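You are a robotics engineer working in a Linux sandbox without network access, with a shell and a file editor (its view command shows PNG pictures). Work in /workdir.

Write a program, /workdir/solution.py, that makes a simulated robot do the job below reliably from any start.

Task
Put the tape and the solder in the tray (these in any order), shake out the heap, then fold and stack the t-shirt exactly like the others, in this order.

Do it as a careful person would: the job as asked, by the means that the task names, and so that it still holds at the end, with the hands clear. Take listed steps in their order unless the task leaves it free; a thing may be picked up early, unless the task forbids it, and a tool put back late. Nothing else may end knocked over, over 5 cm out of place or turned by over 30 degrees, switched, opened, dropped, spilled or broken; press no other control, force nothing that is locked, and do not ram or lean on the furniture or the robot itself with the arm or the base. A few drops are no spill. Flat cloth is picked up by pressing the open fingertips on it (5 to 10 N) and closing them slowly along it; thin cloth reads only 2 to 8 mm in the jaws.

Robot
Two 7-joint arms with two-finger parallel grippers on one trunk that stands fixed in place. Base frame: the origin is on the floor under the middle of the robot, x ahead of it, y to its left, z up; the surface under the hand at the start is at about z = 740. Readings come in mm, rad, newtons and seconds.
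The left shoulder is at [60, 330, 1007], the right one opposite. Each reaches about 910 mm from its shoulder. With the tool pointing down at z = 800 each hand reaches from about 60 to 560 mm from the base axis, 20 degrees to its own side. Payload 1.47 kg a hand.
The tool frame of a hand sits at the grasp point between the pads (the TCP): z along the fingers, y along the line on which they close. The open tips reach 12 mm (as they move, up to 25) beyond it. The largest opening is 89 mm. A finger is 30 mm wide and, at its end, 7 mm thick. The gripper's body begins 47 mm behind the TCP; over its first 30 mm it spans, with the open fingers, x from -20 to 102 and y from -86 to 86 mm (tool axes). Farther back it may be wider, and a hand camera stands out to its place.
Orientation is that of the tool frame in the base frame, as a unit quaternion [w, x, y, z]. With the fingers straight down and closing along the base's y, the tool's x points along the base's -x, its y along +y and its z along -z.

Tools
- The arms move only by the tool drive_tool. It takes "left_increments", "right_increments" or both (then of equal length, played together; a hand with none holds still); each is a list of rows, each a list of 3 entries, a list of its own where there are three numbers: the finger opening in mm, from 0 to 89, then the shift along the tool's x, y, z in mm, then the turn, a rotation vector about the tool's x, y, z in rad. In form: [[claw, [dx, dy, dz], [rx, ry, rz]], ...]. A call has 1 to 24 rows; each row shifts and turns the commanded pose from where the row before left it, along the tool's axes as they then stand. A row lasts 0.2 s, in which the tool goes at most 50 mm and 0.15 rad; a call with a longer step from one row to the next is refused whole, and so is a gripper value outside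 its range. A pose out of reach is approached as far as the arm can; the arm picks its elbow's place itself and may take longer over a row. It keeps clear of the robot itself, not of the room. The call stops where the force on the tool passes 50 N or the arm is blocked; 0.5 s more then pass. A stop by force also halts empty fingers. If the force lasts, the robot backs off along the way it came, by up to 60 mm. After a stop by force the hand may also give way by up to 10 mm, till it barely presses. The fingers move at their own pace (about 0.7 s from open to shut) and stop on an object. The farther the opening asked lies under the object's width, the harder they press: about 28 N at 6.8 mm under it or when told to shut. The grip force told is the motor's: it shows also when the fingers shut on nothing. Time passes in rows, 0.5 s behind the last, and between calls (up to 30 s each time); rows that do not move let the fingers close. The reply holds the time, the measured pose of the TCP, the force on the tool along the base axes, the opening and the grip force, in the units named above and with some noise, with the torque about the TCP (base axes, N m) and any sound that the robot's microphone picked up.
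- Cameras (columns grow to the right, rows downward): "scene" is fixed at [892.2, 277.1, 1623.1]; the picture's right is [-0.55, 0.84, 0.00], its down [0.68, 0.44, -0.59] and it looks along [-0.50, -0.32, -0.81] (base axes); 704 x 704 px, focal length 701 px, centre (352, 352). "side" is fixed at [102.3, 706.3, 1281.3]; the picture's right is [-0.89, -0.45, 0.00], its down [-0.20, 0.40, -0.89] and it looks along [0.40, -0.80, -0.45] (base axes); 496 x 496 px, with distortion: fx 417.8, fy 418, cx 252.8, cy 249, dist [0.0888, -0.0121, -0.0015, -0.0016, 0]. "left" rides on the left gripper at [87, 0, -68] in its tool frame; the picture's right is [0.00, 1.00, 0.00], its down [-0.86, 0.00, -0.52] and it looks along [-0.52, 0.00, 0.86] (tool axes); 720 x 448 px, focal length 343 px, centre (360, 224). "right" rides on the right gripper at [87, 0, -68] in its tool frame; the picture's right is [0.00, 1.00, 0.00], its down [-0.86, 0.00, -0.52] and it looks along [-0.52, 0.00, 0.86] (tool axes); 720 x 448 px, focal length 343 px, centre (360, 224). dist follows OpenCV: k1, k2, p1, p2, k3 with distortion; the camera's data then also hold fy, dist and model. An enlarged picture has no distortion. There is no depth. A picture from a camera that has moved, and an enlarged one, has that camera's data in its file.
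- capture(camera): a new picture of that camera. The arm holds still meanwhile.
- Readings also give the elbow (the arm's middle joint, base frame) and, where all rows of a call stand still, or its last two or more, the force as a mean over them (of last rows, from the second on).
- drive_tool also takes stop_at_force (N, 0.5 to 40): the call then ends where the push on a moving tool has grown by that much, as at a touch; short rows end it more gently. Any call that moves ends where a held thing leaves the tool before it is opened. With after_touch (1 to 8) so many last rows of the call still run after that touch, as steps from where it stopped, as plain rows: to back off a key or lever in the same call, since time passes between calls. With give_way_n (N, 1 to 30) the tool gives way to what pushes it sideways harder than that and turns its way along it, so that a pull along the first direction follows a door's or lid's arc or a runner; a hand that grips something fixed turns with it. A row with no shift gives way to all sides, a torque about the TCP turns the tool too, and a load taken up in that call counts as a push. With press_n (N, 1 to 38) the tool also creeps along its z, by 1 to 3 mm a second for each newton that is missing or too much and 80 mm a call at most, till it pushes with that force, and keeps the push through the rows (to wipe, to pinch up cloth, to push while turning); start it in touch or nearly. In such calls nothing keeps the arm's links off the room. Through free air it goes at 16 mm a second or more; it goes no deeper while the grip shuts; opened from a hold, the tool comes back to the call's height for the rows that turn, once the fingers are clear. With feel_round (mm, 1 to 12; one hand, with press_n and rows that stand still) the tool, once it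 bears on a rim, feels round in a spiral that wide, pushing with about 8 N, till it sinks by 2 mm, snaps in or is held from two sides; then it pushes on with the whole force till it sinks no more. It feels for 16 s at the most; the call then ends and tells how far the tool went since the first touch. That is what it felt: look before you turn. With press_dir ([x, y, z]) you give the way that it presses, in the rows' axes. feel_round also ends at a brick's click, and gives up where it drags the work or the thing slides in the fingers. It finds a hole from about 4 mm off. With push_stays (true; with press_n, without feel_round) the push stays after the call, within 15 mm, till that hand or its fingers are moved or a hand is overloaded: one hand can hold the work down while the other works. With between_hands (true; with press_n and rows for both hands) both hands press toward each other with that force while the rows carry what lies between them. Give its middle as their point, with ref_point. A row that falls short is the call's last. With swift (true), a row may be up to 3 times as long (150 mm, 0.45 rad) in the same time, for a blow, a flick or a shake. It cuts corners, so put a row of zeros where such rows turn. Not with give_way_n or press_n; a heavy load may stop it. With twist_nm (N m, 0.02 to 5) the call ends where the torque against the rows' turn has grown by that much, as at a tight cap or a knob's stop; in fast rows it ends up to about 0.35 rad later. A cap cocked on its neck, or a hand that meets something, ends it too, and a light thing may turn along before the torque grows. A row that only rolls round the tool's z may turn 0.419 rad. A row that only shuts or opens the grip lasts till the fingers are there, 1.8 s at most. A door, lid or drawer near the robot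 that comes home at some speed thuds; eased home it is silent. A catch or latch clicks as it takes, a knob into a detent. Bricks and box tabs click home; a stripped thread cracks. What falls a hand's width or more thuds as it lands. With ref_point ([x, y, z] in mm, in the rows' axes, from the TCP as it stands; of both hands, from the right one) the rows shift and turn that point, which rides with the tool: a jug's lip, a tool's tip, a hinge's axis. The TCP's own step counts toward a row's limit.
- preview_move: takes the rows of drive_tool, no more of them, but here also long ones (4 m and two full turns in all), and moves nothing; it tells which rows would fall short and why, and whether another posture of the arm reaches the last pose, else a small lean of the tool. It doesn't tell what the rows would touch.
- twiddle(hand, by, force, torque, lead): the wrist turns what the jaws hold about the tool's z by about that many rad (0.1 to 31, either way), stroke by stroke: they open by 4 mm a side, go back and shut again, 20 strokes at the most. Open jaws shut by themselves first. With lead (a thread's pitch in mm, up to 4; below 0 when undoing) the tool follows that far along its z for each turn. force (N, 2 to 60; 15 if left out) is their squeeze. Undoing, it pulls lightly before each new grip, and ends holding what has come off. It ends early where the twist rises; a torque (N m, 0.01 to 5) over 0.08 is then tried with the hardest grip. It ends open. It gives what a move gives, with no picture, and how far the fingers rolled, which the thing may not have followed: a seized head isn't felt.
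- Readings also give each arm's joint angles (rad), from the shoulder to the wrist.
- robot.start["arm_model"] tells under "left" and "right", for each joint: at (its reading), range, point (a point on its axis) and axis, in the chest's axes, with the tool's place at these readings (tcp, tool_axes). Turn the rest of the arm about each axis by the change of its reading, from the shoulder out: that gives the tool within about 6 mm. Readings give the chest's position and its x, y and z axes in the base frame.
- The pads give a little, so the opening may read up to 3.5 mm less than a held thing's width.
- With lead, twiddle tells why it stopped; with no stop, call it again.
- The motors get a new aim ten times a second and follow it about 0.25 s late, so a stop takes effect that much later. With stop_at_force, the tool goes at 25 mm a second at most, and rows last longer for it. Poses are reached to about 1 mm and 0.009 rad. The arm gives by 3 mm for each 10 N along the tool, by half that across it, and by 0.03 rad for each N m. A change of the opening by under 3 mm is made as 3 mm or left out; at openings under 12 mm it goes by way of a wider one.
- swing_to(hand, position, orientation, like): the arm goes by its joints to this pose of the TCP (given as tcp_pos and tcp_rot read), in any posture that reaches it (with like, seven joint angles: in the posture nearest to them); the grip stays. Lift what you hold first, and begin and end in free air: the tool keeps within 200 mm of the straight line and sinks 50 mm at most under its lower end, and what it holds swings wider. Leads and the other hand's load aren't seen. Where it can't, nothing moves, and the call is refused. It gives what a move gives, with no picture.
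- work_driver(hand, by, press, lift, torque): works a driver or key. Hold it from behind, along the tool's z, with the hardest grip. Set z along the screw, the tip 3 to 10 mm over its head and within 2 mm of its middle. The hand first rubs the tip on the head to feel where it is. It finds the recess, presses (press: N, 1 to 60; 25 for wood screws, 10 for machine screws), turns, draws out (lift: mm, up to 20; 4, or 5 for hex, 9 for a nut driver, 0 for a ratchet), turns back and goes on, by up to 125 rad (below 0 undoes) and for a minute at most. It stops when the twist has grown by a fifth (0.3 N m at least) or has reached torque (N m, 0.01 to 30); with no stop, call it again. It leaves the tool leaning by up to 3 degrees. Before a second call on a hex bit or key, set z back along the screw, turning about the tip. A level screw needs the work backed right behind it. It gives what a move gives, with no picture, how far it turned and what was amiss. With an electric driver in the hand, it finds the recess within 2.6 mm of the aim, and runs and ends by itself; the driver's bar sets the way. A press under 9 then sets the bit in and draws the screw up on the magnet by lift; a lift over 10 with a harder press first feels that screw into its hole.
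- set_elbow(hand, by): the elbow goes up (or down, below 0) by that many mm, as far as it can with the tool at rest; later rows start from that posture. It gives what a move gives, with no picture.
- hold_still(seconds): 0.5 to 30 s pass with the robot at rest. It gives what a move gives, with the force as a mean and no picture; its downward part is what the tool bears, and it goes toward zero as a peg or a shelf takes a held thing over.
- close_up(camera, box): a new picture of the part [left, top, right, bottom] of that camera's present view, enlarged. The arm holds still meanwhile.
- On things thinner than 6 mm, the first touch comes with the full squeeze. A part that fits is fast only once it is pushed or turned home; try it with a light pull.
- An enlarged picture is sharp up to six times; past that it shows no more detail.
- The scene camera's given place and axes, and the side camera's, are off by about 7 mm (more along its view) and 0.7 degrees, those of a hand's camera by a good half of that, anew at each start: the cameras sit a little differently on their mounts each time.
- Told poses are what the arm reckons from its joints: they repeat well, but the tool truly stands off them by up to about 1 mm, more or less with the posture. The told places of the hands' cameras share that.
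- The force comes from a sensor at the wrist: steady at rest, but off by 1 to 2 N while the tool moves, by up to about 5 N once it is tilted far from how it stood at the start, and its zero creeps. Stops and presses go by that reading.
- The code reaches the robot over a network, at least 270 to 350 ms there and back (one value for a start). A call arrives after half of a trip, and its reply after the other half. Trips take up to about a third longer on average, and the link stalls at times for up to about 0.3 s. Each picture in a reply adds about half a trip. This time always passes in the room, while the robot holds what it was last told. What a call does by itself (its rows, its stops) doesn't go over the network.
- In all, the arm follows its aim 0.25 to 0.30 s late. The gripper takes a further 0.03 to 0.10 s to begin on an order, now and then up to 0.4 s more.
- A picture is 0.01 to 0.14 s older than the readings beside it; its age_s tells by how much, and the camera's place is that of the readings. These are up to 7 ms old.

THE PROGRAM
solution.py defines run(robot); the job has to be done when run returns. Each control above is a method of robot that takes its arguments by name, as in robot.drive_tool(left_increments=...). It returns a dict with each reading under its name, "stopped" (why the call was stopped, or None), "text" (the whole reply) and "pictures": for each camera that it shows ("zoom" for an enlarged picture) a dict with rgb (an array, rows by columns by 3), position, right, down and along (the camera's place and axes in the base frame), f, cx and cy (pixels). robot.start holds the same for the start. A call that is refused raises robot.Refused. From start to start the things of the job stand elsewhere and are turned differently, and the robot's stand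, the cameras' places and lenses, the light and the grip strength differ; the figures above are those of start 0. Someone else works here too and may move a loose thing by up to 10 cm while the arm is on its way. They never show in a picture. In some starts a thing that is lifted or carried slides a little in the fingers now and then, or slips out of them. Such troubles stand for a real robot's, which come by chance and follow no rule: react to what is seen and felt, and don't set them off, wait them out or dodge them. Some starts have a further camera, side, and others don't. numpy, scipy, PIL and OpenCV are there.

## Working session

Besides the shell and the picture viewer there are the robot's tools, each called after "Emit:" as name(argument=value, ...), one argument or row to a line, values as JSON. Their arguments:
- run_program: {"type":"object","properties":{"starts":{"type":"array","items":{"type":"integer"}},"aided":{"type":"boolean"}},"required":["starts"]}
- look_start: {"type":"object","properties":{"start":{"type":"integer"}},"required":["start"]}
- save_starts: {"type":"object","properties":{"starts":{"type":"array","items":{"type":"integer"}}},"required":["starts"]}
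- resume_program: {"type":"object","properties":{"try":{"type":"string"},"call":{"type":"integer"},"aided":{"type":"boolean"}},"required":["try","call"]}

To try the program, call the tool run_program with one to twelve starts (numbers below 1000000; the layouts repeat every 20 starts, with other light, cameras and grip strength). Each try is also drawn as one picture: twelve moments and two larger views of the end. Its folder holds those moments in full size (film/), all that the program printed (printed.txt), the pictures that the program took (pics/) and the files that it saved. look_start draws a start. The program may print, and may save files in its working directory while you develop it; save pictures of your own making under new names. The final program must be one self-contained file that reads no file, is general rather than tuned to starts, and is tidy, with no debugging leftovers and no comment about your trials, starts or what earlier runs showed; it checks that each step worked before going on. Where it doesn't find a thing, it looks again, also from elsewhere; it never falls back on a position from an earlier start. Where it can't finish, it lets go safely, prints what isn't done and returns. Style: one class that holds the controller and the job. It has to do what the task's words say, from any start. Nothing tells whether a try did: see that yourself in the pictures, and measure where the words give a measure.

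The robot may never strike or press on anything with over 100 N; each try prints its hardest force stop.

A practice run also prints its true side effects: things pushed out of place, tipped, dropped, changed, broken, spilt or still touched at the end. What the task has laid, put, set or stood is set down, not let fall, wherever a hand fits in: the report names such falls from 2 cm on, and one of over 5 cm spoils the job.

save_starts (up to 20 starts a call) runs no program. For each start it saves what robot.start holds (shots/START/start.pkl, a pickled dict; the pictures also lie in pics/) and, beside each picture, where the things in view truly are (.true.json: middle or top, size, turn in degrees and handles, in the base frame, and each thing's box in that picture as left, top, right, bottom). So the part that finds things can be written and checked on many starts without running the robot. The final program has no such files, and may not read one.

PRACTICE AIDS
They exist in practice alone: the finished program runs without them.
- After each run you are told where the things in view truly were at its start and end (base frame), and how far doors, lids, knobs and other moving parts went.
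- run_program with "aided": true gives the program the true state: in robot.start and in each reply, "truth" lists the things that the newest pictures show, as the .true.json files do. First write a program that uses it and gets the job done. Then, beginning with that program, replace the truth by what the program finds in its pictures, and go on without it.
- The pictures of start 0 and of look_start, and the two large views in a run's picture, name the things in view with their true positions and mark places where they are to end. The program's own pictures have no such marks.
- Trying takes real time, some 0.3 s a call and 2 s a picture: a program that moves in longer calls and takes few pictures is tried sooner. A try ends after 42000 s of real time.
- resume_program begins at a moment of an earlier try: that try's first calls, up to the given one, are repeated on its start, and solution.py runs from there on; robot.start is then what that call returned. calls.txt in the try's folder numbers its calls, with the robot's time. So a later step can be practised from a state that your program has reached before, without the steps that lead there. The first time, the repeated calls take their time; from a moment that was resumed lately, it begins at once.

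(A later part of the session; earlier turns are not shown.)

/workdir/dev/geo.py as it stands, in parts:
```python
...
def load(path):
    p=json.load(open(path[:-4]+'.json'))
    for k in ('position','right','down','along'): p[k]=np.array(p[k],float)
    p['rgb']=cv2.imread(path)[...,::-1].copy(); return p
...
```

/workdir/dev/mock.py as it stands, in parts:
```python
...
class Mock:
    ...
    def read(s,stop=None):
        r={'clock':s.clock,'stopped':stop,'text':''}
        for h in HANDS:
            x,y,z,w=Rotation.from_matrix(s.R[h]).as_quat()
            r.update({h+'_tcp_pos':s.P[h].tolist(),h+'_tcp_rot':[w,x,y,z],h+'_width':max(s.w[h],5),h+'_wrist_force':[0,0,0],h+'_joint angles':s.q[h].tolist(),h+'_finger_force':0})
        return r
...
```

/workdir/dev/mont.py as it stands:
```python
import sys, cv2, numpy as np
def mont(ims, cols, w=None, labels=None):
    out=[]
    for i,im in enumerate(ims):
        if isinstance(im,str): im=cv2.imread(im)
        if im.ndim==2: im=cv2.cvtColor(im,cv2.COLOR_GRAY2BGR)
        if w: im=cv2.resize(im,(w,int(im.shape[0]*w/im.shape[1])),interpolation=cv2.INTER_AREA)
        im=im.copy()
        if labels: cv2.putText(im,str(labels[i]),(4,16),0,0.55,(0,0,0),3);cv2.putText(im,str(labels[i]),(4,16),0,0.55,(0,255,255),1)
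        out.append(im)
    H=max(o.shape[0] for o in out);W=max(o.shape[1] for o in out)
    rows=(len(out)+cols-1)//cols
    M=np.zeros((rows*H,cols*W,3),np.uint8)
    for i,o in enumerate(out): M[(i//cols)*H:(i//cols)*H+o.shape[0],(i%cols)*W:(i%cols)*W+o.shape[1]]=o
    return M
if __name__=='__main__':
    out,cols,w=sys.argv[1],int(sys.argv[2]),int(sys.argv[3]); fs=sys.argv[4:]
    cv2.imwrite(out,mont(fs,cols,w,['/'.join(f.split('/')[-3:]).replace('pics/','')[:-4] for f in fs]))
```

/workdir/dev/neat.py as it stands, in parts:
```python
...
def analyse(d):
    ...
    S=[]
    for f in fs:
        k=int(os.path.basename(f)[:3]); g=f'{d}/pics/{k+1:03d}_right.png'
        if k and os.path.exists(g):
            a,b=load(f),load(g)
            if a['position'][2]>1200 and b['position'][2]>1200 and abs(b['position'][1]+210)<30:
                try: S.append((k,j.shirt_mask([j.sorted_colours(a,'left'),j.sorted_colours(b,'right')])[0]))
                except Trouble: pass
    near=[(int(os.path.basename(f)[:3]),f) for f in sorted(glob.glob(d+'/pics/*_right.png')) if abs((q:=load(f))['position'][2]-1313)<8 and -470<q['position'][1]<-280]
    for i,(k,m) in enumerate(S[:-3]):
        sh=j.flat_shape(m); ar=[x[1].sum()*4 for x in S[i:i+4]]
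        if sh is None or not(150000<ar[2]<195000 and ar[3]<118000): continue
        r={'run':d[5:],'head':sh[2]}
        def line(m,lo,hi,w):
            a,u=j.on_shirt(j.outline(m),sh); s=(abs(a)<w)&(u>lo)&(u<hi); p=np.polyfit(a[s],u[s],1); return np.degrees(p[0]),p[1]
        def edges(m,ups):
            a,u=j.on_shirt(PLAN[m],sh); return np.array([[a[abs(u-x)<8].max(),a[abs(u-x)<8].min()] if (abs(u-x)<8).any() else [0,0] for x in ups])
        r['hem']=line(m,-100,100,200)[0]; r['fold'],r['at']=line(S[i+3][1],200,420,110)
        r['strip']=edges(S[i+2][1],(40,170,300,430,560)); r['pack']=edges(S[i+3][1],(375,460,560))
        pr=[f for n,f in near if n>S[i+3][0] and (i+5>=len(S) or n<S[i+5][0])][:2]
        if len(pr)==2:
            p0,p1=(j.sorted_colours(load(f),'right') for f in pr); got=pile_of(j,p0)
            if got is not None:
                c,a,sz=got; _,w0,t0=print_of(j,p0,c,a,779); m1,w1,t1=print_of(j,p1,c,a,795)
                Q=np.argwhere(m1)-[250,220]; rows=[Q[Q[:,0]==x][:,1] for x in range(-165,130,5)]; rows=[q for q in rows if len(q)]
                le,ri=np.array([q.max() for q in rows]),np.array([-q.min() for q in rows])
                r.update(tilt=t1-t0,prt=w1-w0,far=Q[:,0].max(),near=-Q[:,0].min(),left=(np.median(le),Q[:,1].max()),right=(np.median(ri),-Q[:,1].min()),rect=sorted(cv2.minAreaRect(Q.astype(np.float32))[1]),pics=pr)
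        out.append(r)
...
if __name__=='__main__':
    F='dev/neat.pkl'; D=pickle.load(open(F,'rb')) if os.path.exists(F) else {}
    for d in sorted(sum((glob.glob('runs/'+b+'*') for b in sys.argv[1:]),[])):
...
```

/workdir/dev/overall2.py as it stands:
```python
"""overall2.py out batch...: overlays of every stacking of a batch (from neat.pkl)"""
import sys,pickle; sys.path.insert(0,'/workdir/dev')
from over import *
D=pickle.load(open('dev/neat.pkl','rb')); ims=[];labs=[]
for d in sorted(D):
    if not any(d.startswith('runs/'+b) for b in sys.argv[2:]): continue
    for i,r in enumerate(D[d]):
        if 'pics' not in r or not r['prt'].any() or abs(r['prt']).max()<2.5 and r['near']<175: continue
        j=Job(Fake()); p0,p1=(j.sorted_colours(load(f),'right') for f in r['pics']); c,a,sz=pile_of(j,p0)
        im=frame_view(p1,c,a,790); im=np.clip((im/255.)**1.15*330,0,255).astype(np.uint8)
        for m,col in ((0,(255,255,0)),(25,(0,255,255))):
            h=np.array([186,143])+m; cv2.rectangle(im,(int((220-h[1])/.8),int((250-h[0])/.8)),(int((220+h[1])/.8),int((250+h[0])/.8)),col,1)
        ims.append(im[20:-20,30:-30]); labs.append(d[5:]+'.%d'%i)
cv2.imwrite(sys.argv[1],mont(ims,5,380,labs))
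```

```bash
cd /workdir; cut -c1-170 runs/041_start22/log.txt | head -150; echo; cut -c1-170 runs/041_start30/log.txt | head -60
```

```text
start 18:43:04
1 run/swing 0 r2(+2) c4.0  l[480,300,1080] w88.7 F[0,-1,0] q[0.4,-0.5,-0.2,2.4,-0.2,0.9,0.2] 
2 run/swing 0 r5(+3) c7.8  r[449,-200,1100] w88.7 F[0,0,0] q[0.3,-0.6,0.0,2.3,0.0,0.9,-0.0] 
3 capture {'camera': 'right'} +1
     {'top_z': 859.0, 'own_corners': [[774, -246, 742], [634, -275, 741], [749, -133, 742], [731, -308, 741]], 'lies_open': 0.13, 'neck': [512, -209, 744]}
4 run/stow 12 r9(+3) c12.6  r[469,94,950] w88.7 F[0,0,0] q[0.6,0.4,0.2,1.5,-0.1,1.2,-1.0] 
5 capture {'camera': 'right'} +1
6 capture {'camera': 'right'} +1
7 stow/hover 9 r14(+3) c17.4  r[346,-95,829] w88.7 F[0,0,0] q[0.6,-0.1,0.1,2.6,0.0,0.6,-1.2] 
8 capture {'camera': 'right'} +1
9 stow/carry 1 r16(+2) c19.9  r[348,-100,787] w78.1 F[0,0,0] q[0.6,0.0,0.1,2.6,-0.0,0.5,-1.2] 
10 stow/carry 3 r17(+1) c21.7  r[347,-99,765] w78.1 F[0,0,0] q[0.6,0.1,0.1,2.6,-0.0,0.4,-1.2] 
11 stow/carry 1 r19(+2) c23.8  r[347,-99,765] w53.9 F[0,0,0] q[0.6,0.1,0.1,2.6,-0.0,0.4,-1.2] 
12 stow/carry 6 r22(+2) c25.9  r[467,107,812] w53.9 F[0,0,0] q[0.7,0.6,0.2,1.7,-0.1,0.9,-1.0] 
13 stow/carry 5 r25(+3) c28.9 stopped in row 5 (right hand): the force on the tool changed by as much as was a r[466,107,769] w53.9 F[0,0,1] q[0.7,0.7,0.2,1.7,-0.1,0.8,-1
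14 stow/carry 1 r26(+1) c30.2  r[466,107,769] w62.9 F[0,0,0] q[0.7,0.7,0.2,1.7,-0.1,0.8,-1.0] 
15 run/stow 4 r27(+1) c31.9  r[465,106,950] w72.8 F[0,0,0] q[0.7,0.4,0.2,1.5,-0.1,1.2,-1.0] 
16 run/stow 1 r28(+1) c33.0  r[470,93,950] w88.7 F[0,0,0] q[0.6,0.4,0.2,1.5,-0.1,1.2,-1.0] 
17 capture {'camera': 'right'} +1
18 capture {'camera': 'right'} +1
19 capture {'camera': 'right'} +1
20 stow/search 13 r33(+3) c38.5  r[399,-200,1119] w88.7 F[0,0,0] q[0.3,-0.7,0.1,2.4,0.1,1.1,-0.0] 
21 capture {'camera': 'right'} +1
22 stow/hover 15 r37(+3) c43.1  r[383,-408,830] w88.7 F[0,0,0] q[0.6,-0.3,-0.9,2.7,-0.4,0.7,-1.8] 
23 capture {'camera': 'right'} +1
24 stow/carry 1 r40(+2) c45.4  r[382,-420,792] w63.9 F[0,0,0] q[0.7,-0.2,-1.0,2.7,-0.3,0.5,-2.0] 
25 stow/carry 3 r41(+2) c47.4  r[382,-421,768] w63.9 F[0,0,0] q[0.8,0.0,-1.1,2.7,0.0,0.4,-2.2] 
26 stow/carry 1 r43(+2) c48.9  r[382,-421,768] w39.7 F[0,0,1] q[0.8,0.0,-1.1,2.7,0.0,0.4,-2.2] 
27 stow/carry 12 r47(+4) c52.3  r[494,60,816] w39.7 F[1,0,-1] q[1.1,0.6,-0.5,1.7,0.3,0.9,-1.4] 
28 stow/carry 5 r51(+3) c55.3 stopped in row 5 (right hand): the force on the tool changed by as much as was a r[495,60,772] w39.7 F[0,0,0] q[1.1,0.7,-0.4,1.7,0.4,0.8,-1.
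29 stow/carry 1 r52(+1) c56.6  r[495,60,772] w49.6 F[0,0,0] q[1.1,0.7,-0.4,1.7,0.4,0.8,-1.4] 
30 run/stow 4 r53(+1) c58.5  r[494,60,951] w59.5 F[0,0,0] q[1.1,0.4,-0.5,1.6,0.2,1.2,-1.3] 
31 run/stow 1 r55(+1) c60.1  r[470,93,949] w88.7 F[0,0,0] q[1.2,0.5,-0.5,1.5,0.2,1.2,-1.2] 
32 capture {'camera': 'right'} +1
33 capture {'camera': 'right'} +1
34 capture {'camera': 'right'} +1
35 find_pile/find_pile 9 r59(+2) c64.8  r[486,-672,1210] w88.7 F[1,0,0] q[0.9,-0.5,-1.3,1.6,-0.2,1.2,-0.5] 
36 capture {'camera': 'right'} +1
   pile [541, -662] -0.4 [355, 279] [([547, -666, 769], None)]
37 run/find_tray 4 r62(+2) c67.4  l[560,230,1060] w88.7 F[0,0,-1] q[0.4,-0.2,-0.2,2.1,-0.2,0.8,0.3] 
38 find_tray/swing 0 r63(+1) c68.7  l[560,230,1060] w88.7 F[0,-1,0] q[0.5,-0.2,-0.2,2.1,-0.2,0.8,0.4] 
39 run/find_tray 5 r65(+2) c70.6  l[421,113,960] w88.7 F[-1,-1,0] q[0.7,-0.5,-0.2,2.7,-0.2,0.4,0.2] 
40 capture {'camera': 'left'} +1
41 slide_tray/find_tray 7 r68(+2) c73.5  l[561,230,1060] w88.7 F[0,-1,0] q[0.8,-0.3,-0.6,2.2,0.0,0.7,-0.4] 
42 find_tray/swing 0 r69(+1) c75.5  l[560,230,1060] w88.7 F[0,-1,0] q[0.6,-0.2,-0.4,2.1,-0.3,0.8,0.4] 
43 slide_tray/find_tray 5 r70(+1) c77.4  l[429,124,960] w88.7 F[-1,0,-1] q[0.7,-0.5,-0.3,2.7,-0.3,0.4,0.2] 
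44 capture {'camera': 'left'} +1
45 run/slide_tray 8 r73(+2) c80.5  l[471,23,806] w27.9 F[0,0,0] q[0.7,0.4,-0.1,2.1,0.0,0.7,0.9] 
46 run/slide_tray 4 r75(+2) c82.7  l[470,24,775] w27.9 F[0,0,0] q[0.7,0.4,-0.1,2.1,0.1,0.6,0.9] 
47 run/slide_tray 1 r77(+2) c84.0  l[470,24,775] w2.8 F[0,0,0] q[0.7,0.4,-0.1,2.1,0.1,0.6,0.9] 
48 run/slide_tray 11 r83(+6) c87.2  l[697,257,776] w2.8 F[-2,0,4] q[0.2,0.8,-0.1,1.4,0.1,0.9,-0.0] 
49 run/slide_tray 3 r85(+2) c89.0  l[698,255,865] w20.1 F[0,0,0] q[0.2,0.7,-0.1,1.4,0.1,1.1,-0.0] 
50 slide_tray/find_tray 8 r87(+2) c92.4  l[561,230,1060] w20.1 F[0,0,0] q[0.3,0.1,-0.1,1.6,0.0,1.4,0.1] 
51 find_tray/swing 0 r89(+2) c94.9  l[560,230,1060] w20.1 F[0,0,0] q[0.5,-0.2,-0.3,2.1,-0.2,0.8,0.4] 
52 slide_tray/find_tray 4 r91(+2) c97.5  l[675,294,961] w88.7 F[0,0,0] q[0.4,0.2,-0.4,2.0,0.2,0.4,-0.1] 
53 capture {'camera': 'left'} +1
54 run/slide_tray 4 r94(+2) c99.8  l[694,267,806] w27.6 F[-1,-1,0] q[0.0,0.6,0.2,2.1,0.4,-0.3,-0.4] 
55 run/slide_tray 4 r96(+2) c101.9 stopped in row 4 (left hand): the force on the tool changed by as much as was as l[694,267,786] w27.6 F[0,-1,0] q[0.0,0.6,0.2,2.1,0.4,-
## tray: the fingers met something
56 run/slide_tray 3 r98(+2) c104.4  l[638,273,855] w19.5 F[-1,-1,0] q[-0.0,0.3,0.2,2.3,0.4,-0.2,-0.4] 
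57 slide_tray/find_tray 7 r100(+2) c106.7  l[560,232,1060] w19.5 F[-1,-1,0] q[0.4,-0.3,-0.2,2.4,-0.4,0.4,0.4] 
58 find_tray/swing 0 r101(+2) c109.1  l[560,230,1060] w19.5 F[0,-1,0] q[0.5,-0.2,-0.3,2.1,-0.2,0.8,0.4] 
59 slide_tray/find_tray 4 r103(+2) c111.1  l[671,295,959] w88.7 F[0,-1,0] q[0.4,0.2,-0.4,2.1,0.2,0.4,-0.1] 
60 capture {'camera': 'left'} +1
61 run/slide_tray 4 r105(+2) c113.6  l[700,267,805] w27.9 F[-1,-1,0] q[0.0,0.6,0.2,2.1,0.4,-0.3,-0.4] 
62 run/slide_tray 4 r107(+2) c115.7 stopped in row 4 (left hand): the force on the tool changed by as much as was as l[700,267,788] w27.9 F[-1,-1,0] q[-0.0,0.7,0.2,2.1,0.
## tray: the fingers met something
63 run/slide_tray 3 r109(+2) c117.5  l[642,273,858] w20.1 F[-1,-1,0] q[-0.0,0.3,0.2,2.3,0.4,-0.2,-0.4] 
64 slide_tray/find_tray 7 r110(+2) c120.0  l[561,230,1060] w20.1 F[-1,-1,0] q[0.4,-0.3,-0.2,2.4,-0.3,0.4,0.3] 
65 find_tray/swing 0 r111(+1) c121.6  l[559,230,1060] w20.1 F[0,-1,0] q[0.5,-0.2,-0.3,2.1,-0.2,0.8,0.4] 
66 slide_tray/find_tray 4 r112(+1) c123.3  l[672,295,961] w88.3 F[0,-1,0] q[0.4,0.2,-0.4,2.0,0.2,0.4,-0.1] 
67 capture {'camera': 'left'} +1
68 run/slide_tray 4 r115(+1) c125.7  l[691,267,806] w28.5 F[0,-1,0] q[0.0,0.6,0.2,2.1,0.4,-0.3,-0.4] 
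69 run/slide_tray 4 r116(+2) c127.8  l[691,270,775] w28.5 F[0,-1,2] q[-0.0,0.7,0.2,2.1,0.4,-0.3,-0.4] 
70 run/slide_tray 1 r122(+5) c130.1  l[691,269,775] w2.8 F[-2,-1,6] q[-0.0,0.7,0.2,2.1,0.4,-0.3,-0.4] 
71 run/slide_tray 7 r127(+6) c132.4  l[894,265,775] w2.8 F[-3,-1,6] q[0.2,1.3,-0.2,0.9,0.3,0.3,-0.2] 
72 run/slide_tray 3 r133(+5) c135.1  l[837,268,840] w20.1 F[0,0,0] q[0.2,0.9,-0.1,1.4,0.4,0.2,-0.3] 
73 slide_tray/find_tray 11 r135(+3) c139.0  l[561,230,1061] w20.1 F[0,-1,0] q[0.5,-0.3,-0.3,2.4,-0.4,0.4,0.4] 
74 find_tray/swing 0 r137(+1) c140.6  l[561,229,1059] w20.1 F[0,-1,0] q[0.5,-0.2,-0.3,2.1,-0.2,0.8,0.4] 
75 slide_tray/find_tray 8 r139(+3) c144.0  l[875,295,962] w88.7 F[0,-1,0] q[0.2,0.8,-0.2,1.1,0.2,0.5,-0.1] 
76 capture {'camera': 'left'} +1
77 run/slide_tray 4 r142(+2) c146.5  l[903,280,805] w27.6 F[-1,-1,-1] q[0.1,1.2,-0.0,0.9,0.3,0.4,-0.3] 
78 run/slide_tray 4 r144(+3) c148.8 stopped in row 4 (left hand): the force on the tool changed by as much as was as l[904,280,787] w27.6 F[-1,-1,0] q[0.1,1.3,-0.0,0.8,0.
## tray: the fingers met something
79 run/slide_tray 3 r146(+2) c150.5  l[845,290,855] w19.5 F[-1,-1,-1] q[0.0,0.9,0.0,1.4,0.3,0.2,-0.4] 
80 slide_tray/find_tray 12 r150(+3) c154.6  l[561,232,1062] w19.5 F[-1,-1,0] q[0.2,-0.3,-0.0,2.4,-0.1,0.4,0.1] 
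81 find_tray/swing 0 r151(+2) c156.2  l[561,230,1059] w19.5 F[0,-1,-1] q[0.5,-0.2,-0.3,2.1,-0.2,0.8,0.4] 
82 slide_tray/find_tray 8 r154(+2) c158.8  l[878,295,963] w88.3 F[0,0,0] q[0.2,0.9,-0.2,1.1,0.2,0.5,-0.1] 
83 capture {'camera': 'left'} +1
84 run/slide_tray 4 r156(+2) c161.3  l[892,284,805] w28.5 F[-1,-1,-1] q[0.1,1.2,-0.0,1.0,0.3,0.3,-0.3] 
85 run/slide_tray 3 r159(+2) c163.4  l[892,284,776] w28.5 F[0,-1,0] q[0.0,1.2,0.0,0.9,0.3,0.3,-0.3] 
86 run/slide_tray 1 r162(+3) c164.9  l[892,284,776] w2.8 F[0,-1,2] q[0.0,1.2,0.0,0.9,0.3,0.3,-0.4] 
87 run/slide_tray 1 r164(+2) c166.0  l[895,265,776] w2.8 F[-1,0,2] q[0.1,1.3,-0.1,0.9,0.3,0.3,-0.2] 
88 run/slide_tray 3 r167(+3) c168.0  l[836,268,843] w20.1 F[-1,-1,0] q[0.2,0.9,-0.1,1.4,0.4,0.1,-0.3] 
89 slide_tray/find_tray 11 r169(+2) c171.1  l[560,230,1060] w20.1 F[0,-1,-1] q[0.4,-0.3,-0.2,2.4,-0.4,0.4,0.4] 
90 find_tray/swing 0 r170(+1) c172.6  l[561,230,1060] w20.1 F[0,0,0] q[0.5,-0.2,-0.2,2.1,-0.2,0.8,0.4] 
91 slide_tray/find_tray 8 r172(+2) c175.9  l[875,295,962] w88.7 F[-1,-1,0] q[0.2,0.8,-0.2,1.1,0.3,0.5,-0.1] 
92 capture {'camera': 'left'} +1
93 run/slide_tray 4 r175(+2) c178.4  l[907,279,804] w27.6 F[-1,-1,-1] q[0.1,1.3,-0.1,0.8,0.3,0.4,-0.3] 
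94 run/slide_tray 3 r177(+2) c180.5 stopped in row 3 (left hand): the force on the tool changed by as much as was as l[908,280,789] w27.6 F[-1,-1,0] q[0.1,1.3,-0.1,0.8,0.
## tray: the fingers met something
95 run/slide_tray 3 r179(+2) c182.3  l[849,288,858] w19.5 F[-1,-1,-1] q[0.1,0.9,-0.0,1.4,0.3,0.2,-0.3] 
96 slide_tray/find_tray 12 r182(+3) c185.7  l[561,231,1060] w19.5 F[-1,-1,0] q[0.3,-0.3,-0.1,2.4,-0.2,0.4,0.2] 
97 find_tray/swing 0 r183(+1) c187.3  l[561,230,1061] w19.5 F[0,-1,0] q[0.5,-0.2,-0.3,2.1,-0.2,0.8,0.4] 
98 slide_tray/find_tray 8 r186(+2) c190.0  l[875,295,958] w88.3 F[0,-1,-1] q[0.2,0.9,-0.2,1.1,0.2,0.5,-0.1] 
99 capture {'camera': 'left'} +1
100 run/slide_tray 4 r189(+2) c192.4  l[898,281,805] w27.6 F[-1,-1,-1] q[0.1,1.2,-0.1,0.9,0.3,0.3,-0.3] 
101 run/slide_tray 4 r193(+4) c195.3  l[898,281,776] w27.6 F[-1,-1,1] q[0.1,1.3,-0.0,0.9,0.3,0.3,-0.3] 
102 run/slide_tray 1 r196(+3) c196.8  l[898,281,776] w2.8 F[0,-1,2] q[0.1,1.3,-0.0,0.9,0.3,0.3,-0.3] 
103 run/slide_tray 1 r198(+3) c198.1  l[899,262,776] w3.1 F[1,0,4] q[0.2,1.3,-0.1,0.9,0.3,0.3,-0.1] 
104 run/slide_tray 3 r201(+3) c200.5  l[842,266,844] w20.1 F[-1,-1,0] q[0.2,0.9,-0.1,1.4,0.3,0.2,-0.2] 
## Not done: the tray could not be moved
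105 find_pile/find_pile 1 r203(+1) c201.8  r[496,-663,1210] w88.7 F[0,0,0] q[0.9,-0.4,-1.3,1.6,-0.2,1.2,-0.5] 
106 capture {'camera': 'right'} +1
   pile [542, -662] -0.4 [353, 279] [([547, -666, 769], None)]
107 slide_tray/find_tray 11 r206(+3) c205.5  l[559,230,1060] w20.1 F[-1,-1,0] q[0.4,-0.3,-0.2,2.4,-0.4,0.4,0.4] 
108 find_tray/swing 0 r209(+2) c207.0  l[561,230,1061] w20.1 F[-1,-1,0] q[0.5,-0.2,-0.2,2.1,-0.2,0.8,0.4] 
109 slide_tray/find_tray 8 r211(+2) c209.5  l[876,294,962] w88.7 F[-1,-1,0] q[0.2,0.9,-0.2,1.1,0.3,0.5,-0.1] 
110 capture {'camera': 'left'} +1
111 run/slide_tray 4 r214(+2) c212.0  l[894,280,804] w27.9 F[0,-1,-1] q[0.1,1.2,-0.1,1.0,0.3,0.3,-0.3] 
112 run/slide_tray 3 r218(+4) c214.9  l[895,280,776] w27.6 F[0,-2,1] q[0.1,1.3,-0.1,0.9,0.3,0.3,-0.3] 
113 run/slide_tray 1 r222(+4) c216.4  l[894,280,776] w2.8 F[-1,-1,2] q[0.1,1.3,-0.0,0.9,0.3,0.3,-0.3] 
114 run/slide_tray 7 r227(+5) c218.7  l[697,256,775] w2.8 F[0,-1,1] q[0.0,0.7,0.1,2.1,0.3,-0.3,-0.3] 
115 run/slide_tray 3 r230(+3) c221.2  l[641,261,844] w20.1 F[-1,-1,0] q[0.1,0.4,0.1,2.3,0.4,-0.3,-0.3] 
116 slide_tray/find_tray 7 r232(+2) c223.7  l[560,230,1060] w20.1 F[-1,-1,0] q[0.6,-0.3,-0.4,2.4,-0.5,0.4,0.5] 
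117 find_tray/swing 0 r233(+1) c225.2  l[560,230,1061] w20.1 F[-1,0,0] q[0.5,-0.2,-0.3,2.1,-0.2,0.8,0.4] 
118 slide_tray/find_tray 4 r235(+2) c227.1  l[675,295,959] w88.7 F[-1,-1,0] q[0.4,0.2,-0.4,2.0,0.2,0.4,-0.1] 
119 capture {'camera': 'left'} +1
120 run/slide_tray 5 r238(+2) c229.7  l[700,270,805] w27.6 F[0,0,-1] q[0.3,0.8,-0.3,1.4,0.2,1.0,-0.2] 
121 run/slide_tray 3 r240(+2) c231.9  l[700,270,776] w27.6 F[0,0,0] q[0.3,0.8,-0.2,1.4,0.2,0.9,-0.2] 
122 run/slide_tray 1 r244(+4) c234.2  l[700,270,776] w2.8 F[0,0,1] q[0.3,0.8,-0.2,1.4,0.2,0.9,-0.2] 
123 run/slide_tray 12 r253(+10) c237.7  l[470,23,775] w2.8 F[-1,0,2] q[0.9,0.4,-0.3,2.1,0.2,0.6,0.8] 
124 run/slide_tray 3 r255(+2) c239.4  l[471,25,865] w20.1 F[-1,0,0] q[1.0,0.3,-0.4,2.0,0.1,0.9,0.9] 
125 slide_tray/find_tray 10 r258(+2) c242.3  l[561,228,1061] w20.1 F[0,0,0] q[0.7,0.1,-0.5,1.6,0.1,1.4,0.5] 
126 find_tray/swing 0 r259(+2) c244.1  l[560,230,1060] w20.1 F[0,-1,0] q[0.6,-0.2,-0.3,2.1,-0.2,0.8,0.4] 
127 slide_tray/find_tray 5 r261(+2) c246.1  l[429,124,960] w88.7 F[-1,0,0] q[0.7,-0.5,-0.2,2.7,-0.2,0.4,0.2] 
128 capture {'camera': 'left'} +1
129 capture {'camera': 'scene'} +1
end 18:47:28

start 18:43:22
1 run/swing 0 r3(+3) c4.0  l[480,301,1080] w88.8 F[-1,0,-1] q[0.3,-0.5,-0.2,2.4,-0.2,0.9,0.2] 
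2 run/swing 0 r5(+2) c7.9  r[450,-200,1100] w88.8 F[0,1,0] q[0.3,-0.6,0.0,2.3,0.0,0.9,-0.0] 
3 capture {'camera': 'right'} +1
     {'top_z': 859.0, 'own_corners': [[518, -214, 742], [658, -184, 741], [543, -326, 742], [561, -151, 741]], 'lies_open': 0.13, 'neck': [781, -251, 744]}
4 run/stow 8 r8(+2) c11.0  r[402,99,950] w88.8 F[0,0,1] q[0.6,0.3,0.3,1.7,-0.1,1.1,-0.3] 
5 capture {'camera': 'right'} +1
6 capture {'camera': 'right'} +1
7 stow/hover 8 r11(+2) c14.9  r[374,-83,830] w88.8 F[0,0,0] q[0.5,0.0,0.2,2.5,0.0,0.7,-0.6] 
8 capture {'camera': 'right'} +1
9 stow/carry 1 r12(+1) c16.6  r[376,-83,787] w78.0 F[0,0,0] q[0.5,0.1,0.2,2.5,-0.0,0.5,-0.6] 
10 stow/carry 3 r13(+1) c18.4  r[376,-84,764] w78.0 F[0,0,0] q[0.5,0.2,0.2,2.5,-0.1,0.5,-0.5] 
11 stow/carry 1 r15(+2) c20.4  r[376,-84,765] w52.0 F[0,0,0] q[0.5,0.2,0.2,2.5,-0.1,0.5,-0.5] 
12 stow/carry 6 r19(+3) c22.5  r[404,110,813] w52.0 F[0,0,0] q[0.7,0.5,0.2,1.9,-0.1,0.8,-0.2] 
13 stow/carry 5 r23(+4) c25.6 stopped in row 5 (right hand): the force on the tool changed by as much as was a r[405,109,769] w52.0 F[0,0,1] q[0.7,0.6,0.2,1.9,-0.2,0.7,-0
14 stow/carry 1 r25(+2) c26.9  r[405,109,769] w63.7 F[0,0,0] q[0.7,0.6,0.2,1.9,-0.2,0.7,-0.2] 
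15 run/stow 4 r26(+1) c28.6  r[404,109,949] w73.1 F[0,0,-1] q[0.7,0.3,0.3,1.7,-0.1,1.1,-0.3] 
16 run/stow 1 r27(+1) c30.3  r[401,96,951] w88.8 F[0,0,0] q[0.7,0.3,0.3,1.8,-0.1,1.1,-0.3] 
17 capture {'camera': 'right'} +1
18 capture {'camera': 'right'} +1
19 capture {'camera': 'right'} +1
20 stow/search 9 r33(+2) c35.0  r[400,-201,1119] w88.8 F[0,1,0] q[0.4,-0.7,0.0,2.4,0.0,1.1,-0.0] 
21 capture {'camera': 'right'} +1
22 stow/search 7 r36(+2) c38.2  r[420,-450,1101] w88.8 F[0,0,-1] q[-0.1,-0.7,-0.2,2.4,-0.2,1.0,0.2] 
23 capture {'camera': 'right'} +1
24 stow/hover 15 r39(+3) c42.9  r[357,-470,830] w88.8 F[0,0,0] q[0.5,-0.4,-0.9,2.7,-0.5,0.7,-1.4] 
25 capture {'camera': 'right'} +1
26 stow/carry 1 r41(+1) c45.2  r[351,-468,793] w63.9 F[0,0,0] q[0.5,-0.2,-1.0,2.8,-0.4,0.5,-1.4] 
27 stow/carry 3 r43(+1) c47.1  r[352,-468,767] w63.9 F[0,0,0] q[0.7,-0.1,-1.2,2.8,-0.2,0.4,-1.6] 
28 stow/carry 1 r44(+1) c48.6  r[352,-468,768] w39.1 F[0,0,2] q[0.7,-0.1,-1.2,2.8,-0.2,0.4,-1.6] 
29 stow/carry 12 r47(+3) c51.6 stopped in row 11 (right hand): the held thing left the tool; the commanded pose r[392,-26,814] w14.0 F[0,0,0] q[1.0,0.2,-0.3,2.3,0.1,0.7,-
## solder: stopped in row 11 (right hand): the held thing left the tool; the commanded pose is now the measured one
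30 run/stow 3 r48(+1) c53.1  r[392,-26,950] w23.9 F[0,0,0] q[1.0,-0.0,-0.3,2.1,-0.0,1.0,-0.5] 
31 run/stow 3 r49(+1) c54.6  r[400,96,950] w88.8 F[0,0,0] q[1.1,0.3,-0.2,1.8,0.1,1.1,-0.4] 
32 capture {'camera': 'right'} +1
33 capture {'camera': 'right'} +1
34 capture {'camera': 'right'} +1
35 stow/hover 9 r54(+2) c59.3  r[305,-101,829] w88.8 F[0,0,0] q[1.0,-0.2,-0.3,2.7,-0.1,0.6,-0.4] 
36 capture {'camera': 'right'} +1
## solder: it is no longer there
37 run/stow 3 r56(+2) c61.5  r[306,-100,950] w88.8 F[0,0,0] q[1.0,-0.5,-0.3,2.5,-0.1,1.1,-0.4] 
38 run/stow 5 r58(+1) c63.5  r[399,96,948] w88.8 F[0,0,0] q[1.1,0.3,-0.2,1.8,0.1,1.1,-0.4] 
39 capture {'camera': 'right'} +1
40 capture {'camera': 'right'} +1
41 capture {'camera': 'right'} +1
42 stow/hover 9 r62(+2) c68.2  r[305,-101,830] w88.8 F[0,0,0] q[1.1,-0.2,-0.3,2.7,-0.1,0.6,-0.4] 
43 capture {'camera': 'right'} +1
## solder: it is no longer there
44 run/stow 3 r65(+2) c70.4  r[306,-102,951] w88.8 F[0,0,0] q[1.1,-0.5,-0.3,2.5,-0.1,1.1,-0.4] 
45 run/stow 5 r66(+2) c72.5  r[400,96,948] w88.8 F[0,0,0] q[1.1,0.3,-0.2,1.8,0.1,1.1,-0.4] 
46 capture {'camera': 'right'} +1
47 capture {'camera': 'right'} +1
48 capture {'camera': 'right'} +1
49 stow/hover 9 r71(+2) c77.1  r[306,-101,830] w88.8 F[0,0,0] q[1.1,-0.2,-0.4,2.7,-0.1,0.6,-0.4] 
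50 capture {'camera': 'right'} +1
## solder: it is no longer there
51 run/stow 3 r74(+2) c79.3  r[305,-101,950] w88.8 F[0,0,0] q[1.1,-0.5,-0.3,2.5,-0.2,1.1,-0.4] 
52 run/stow 5 r75(+2) c81.3  r[399,96,949] w88.8 F[0,0,0] q[1.1,0.3,-0.3,1.8,0.1,1.1,-0.4] 
53 capture {'camera': 'right'} +1
54 capture {'camera': 'right'} +1
```

```bash
cd /workdir; python3 - <<'E'
s=open('dev/neat.py').read()
s=s.replace("pr=[f for n,f in near if n>S[i+3][0] and (i+5>=len(S) or n<S[i+5][0])][:2]",
"pr=[f for n,f in near if i+4<len(S) and S[i+3][0]<n<S[i+4][0]][-1:]+[f for n,f in near if i+4<len(S) and n>S[i+4][0]][:1]")
s=s.replace("-470<q['position'][1]<-280","-470<q['position'][1]<-260")
open('dev/neat.py','w').write(s)
import pickle
D=pickle.load(open('dev/neat.pkl','rb')); D={k:v for k,v in D.items() if '041' not in k}; pickle.dump(D,open('dev/neat.pkl','wb'))
E
python3 dev/neat.py 041 | cut -c1-260; python3 dev/overall2.py /tmp/o.png 041; ls runs/041_start22/pics | head -70 | tr '\n' ' '; ls runs/041_start30/pics | grep png | head -24 | tr '\n' ' '
```

```text
041_start20 head 90.4 hem 0.2 fold 2.8@344 mid [1,-1,-1,0,6] w [216,242,256,256,278] pack [-5,2,3] [264,272,284] => tilt -1.2 print [16,-2] far 184 near 188 L [137,143] R [132,138] rect [278,369]
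041_start21 head 90.8 hem 2.2 fold 8.9@347 mid [2,4,5,5,10] w [236,254,264,264,254] pack [12,13,11] [276,274,260] => tilt 3.4 print [5,-8] far 179 near 197 L [135,147] R [141,147] rect [287,375]
041_start23 head 88.5 hem 2.6 fold 7.0@345 mid [3,3,3,0,0] w [236,256,262,262,266] pack [4,3,0] [268,266,266] => tilt -4.6 print [7,-6] far 174 near 181 L [136,149] R [137,143] rect [286,353]
041_start28 head 91.6 hem -0.6 fold -0.4@345 mid [2,-2,-5,-14,-22] w [222,252,266,272,286] pack [-10,-17,-24] [280,278,286] => tilt -4.2 print [20,-10] far 186 near 181 L [146,153] R [151,164] rect [314,366]
runs/041_start30 failed IndexError('list index out of range')
041_start32 head 89.5 hem 1.4 fold 6.1@359 mid [-1,1,1,1,6] w [222,244,254,254,274] pack [-4,-7,9] [266,286,280] => tilt 2.6 print [1,-2] far 168 near 186 L [135,143] R [135,146] rect [283,354]
041_start33 head 93.0 hem -2.2 fold -2.6@343 mid [5,2,0,4,13] w [222,258,272,265,239] pack [-4,2,15] [285,273,243] => tilt -2.4 print [18,0] far 181 near 184 L [137,141] R [143,147] rect [287,365]
041_start36 head 93.4 hem -2.2 fold -3.4@339 mid [6,7,2,1,1] w [230,257,269,259,247] pack [-6,-7,2] [275,274,257] => tilt 5.0 print [32,8] far 193 near 176 L [143,149] R [139,143] rect [292,369]
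041_start39 head 92.2 hem 0.1 fold 4.5@335 mid [0,1,0,2,5] w [210,239,255,248,249] pack [-2,2,-5] [265,250,265] => tilt 6.0 print [36,8] far 193 near 177 L [140,147] R [135,145] rect [288,370]
000_left.json 000_left.png 000_right.json 000_right.png 000_scene.json 000_scene.png 000_side.json 000_side.png 004_right.json 004_right.png 006_right.json 006_right.png 008_right.json 008_right.png 010_right.json 010_right.png 022_right.json 022_right.png 023_right.json 023_right.png 024_right.json 024_right.png 027_right.json 027_right.png 029_right.json 029_right.png 041_right.json 041_right.png 042_right.json 042_right.png 043_right.json 043_right.png 046_right.json 046_right.png 051_left.json 051_left.png 056_left.json 056_left.png 068_left.json 068_left.png 077_left.json 077_left.png 086_left.json 086_left.png 097_left.json 097_left.png 106_left.json 106_left.png 117_left.json 117_left.png 125_left.json 125_left.png 133_right.json 133_right.png 138_left.json 138_left.png 148_left.json 148_left.png 159_left.json 159_left.png 160_scene.json 160_scene.png 000_left.png 000_right.png 000_scene.png 000_side.png 004_right.png 006_right.png 007_right.png 010_right.png 021_right.png 023_right.png 024_right.png 026_right.png 029_right.png 031_right.png 041_right.png 042_right.png 043_right.png 045_right.png 049_right.png 050_right.png 051_right.png 054_right.png 058_right.png 059_right.png 
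```

View /tmp/o.png

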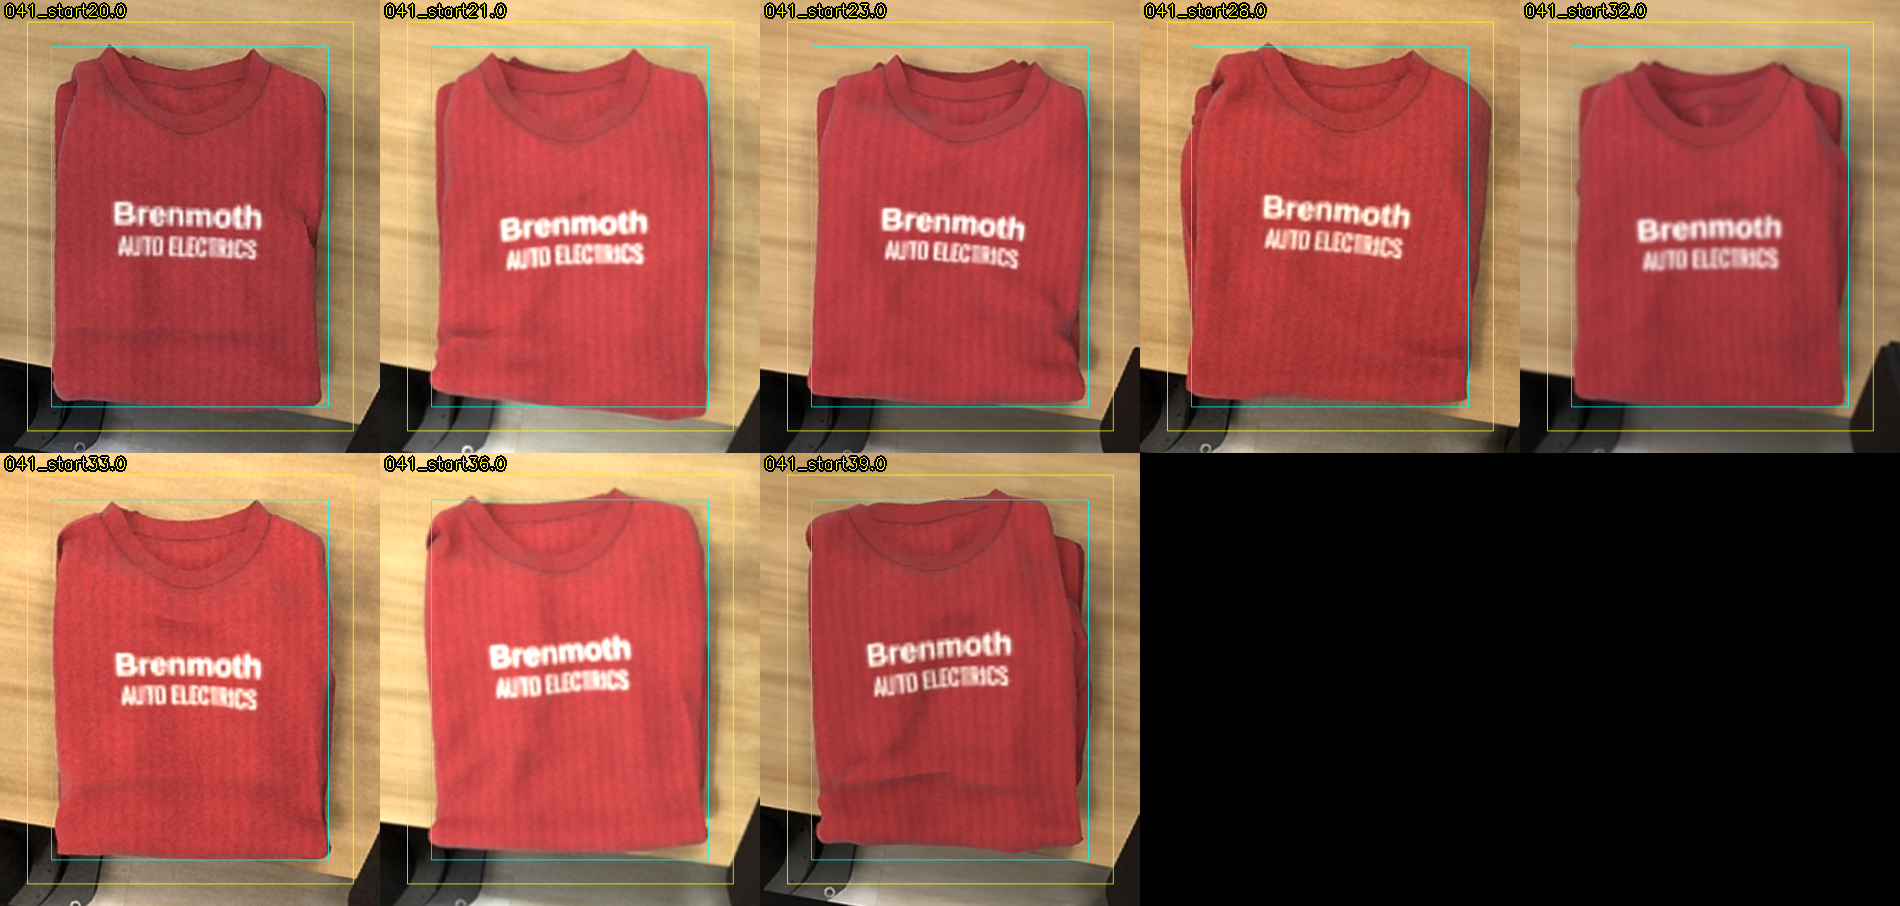

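```bash
cd /workdir; p=runs/041_start22/pics; q=runs/041_start30/pics; python3 dev/mont.py /tmp/a.png 3 640 $p/056_left.png $p/068_left.png $p/077_left.png $p/097_left.png $p/106_left.png $p/117_left.png $q/043_right.png $q/045_right.png $q/054_right.png
```

```text
(no output)
```

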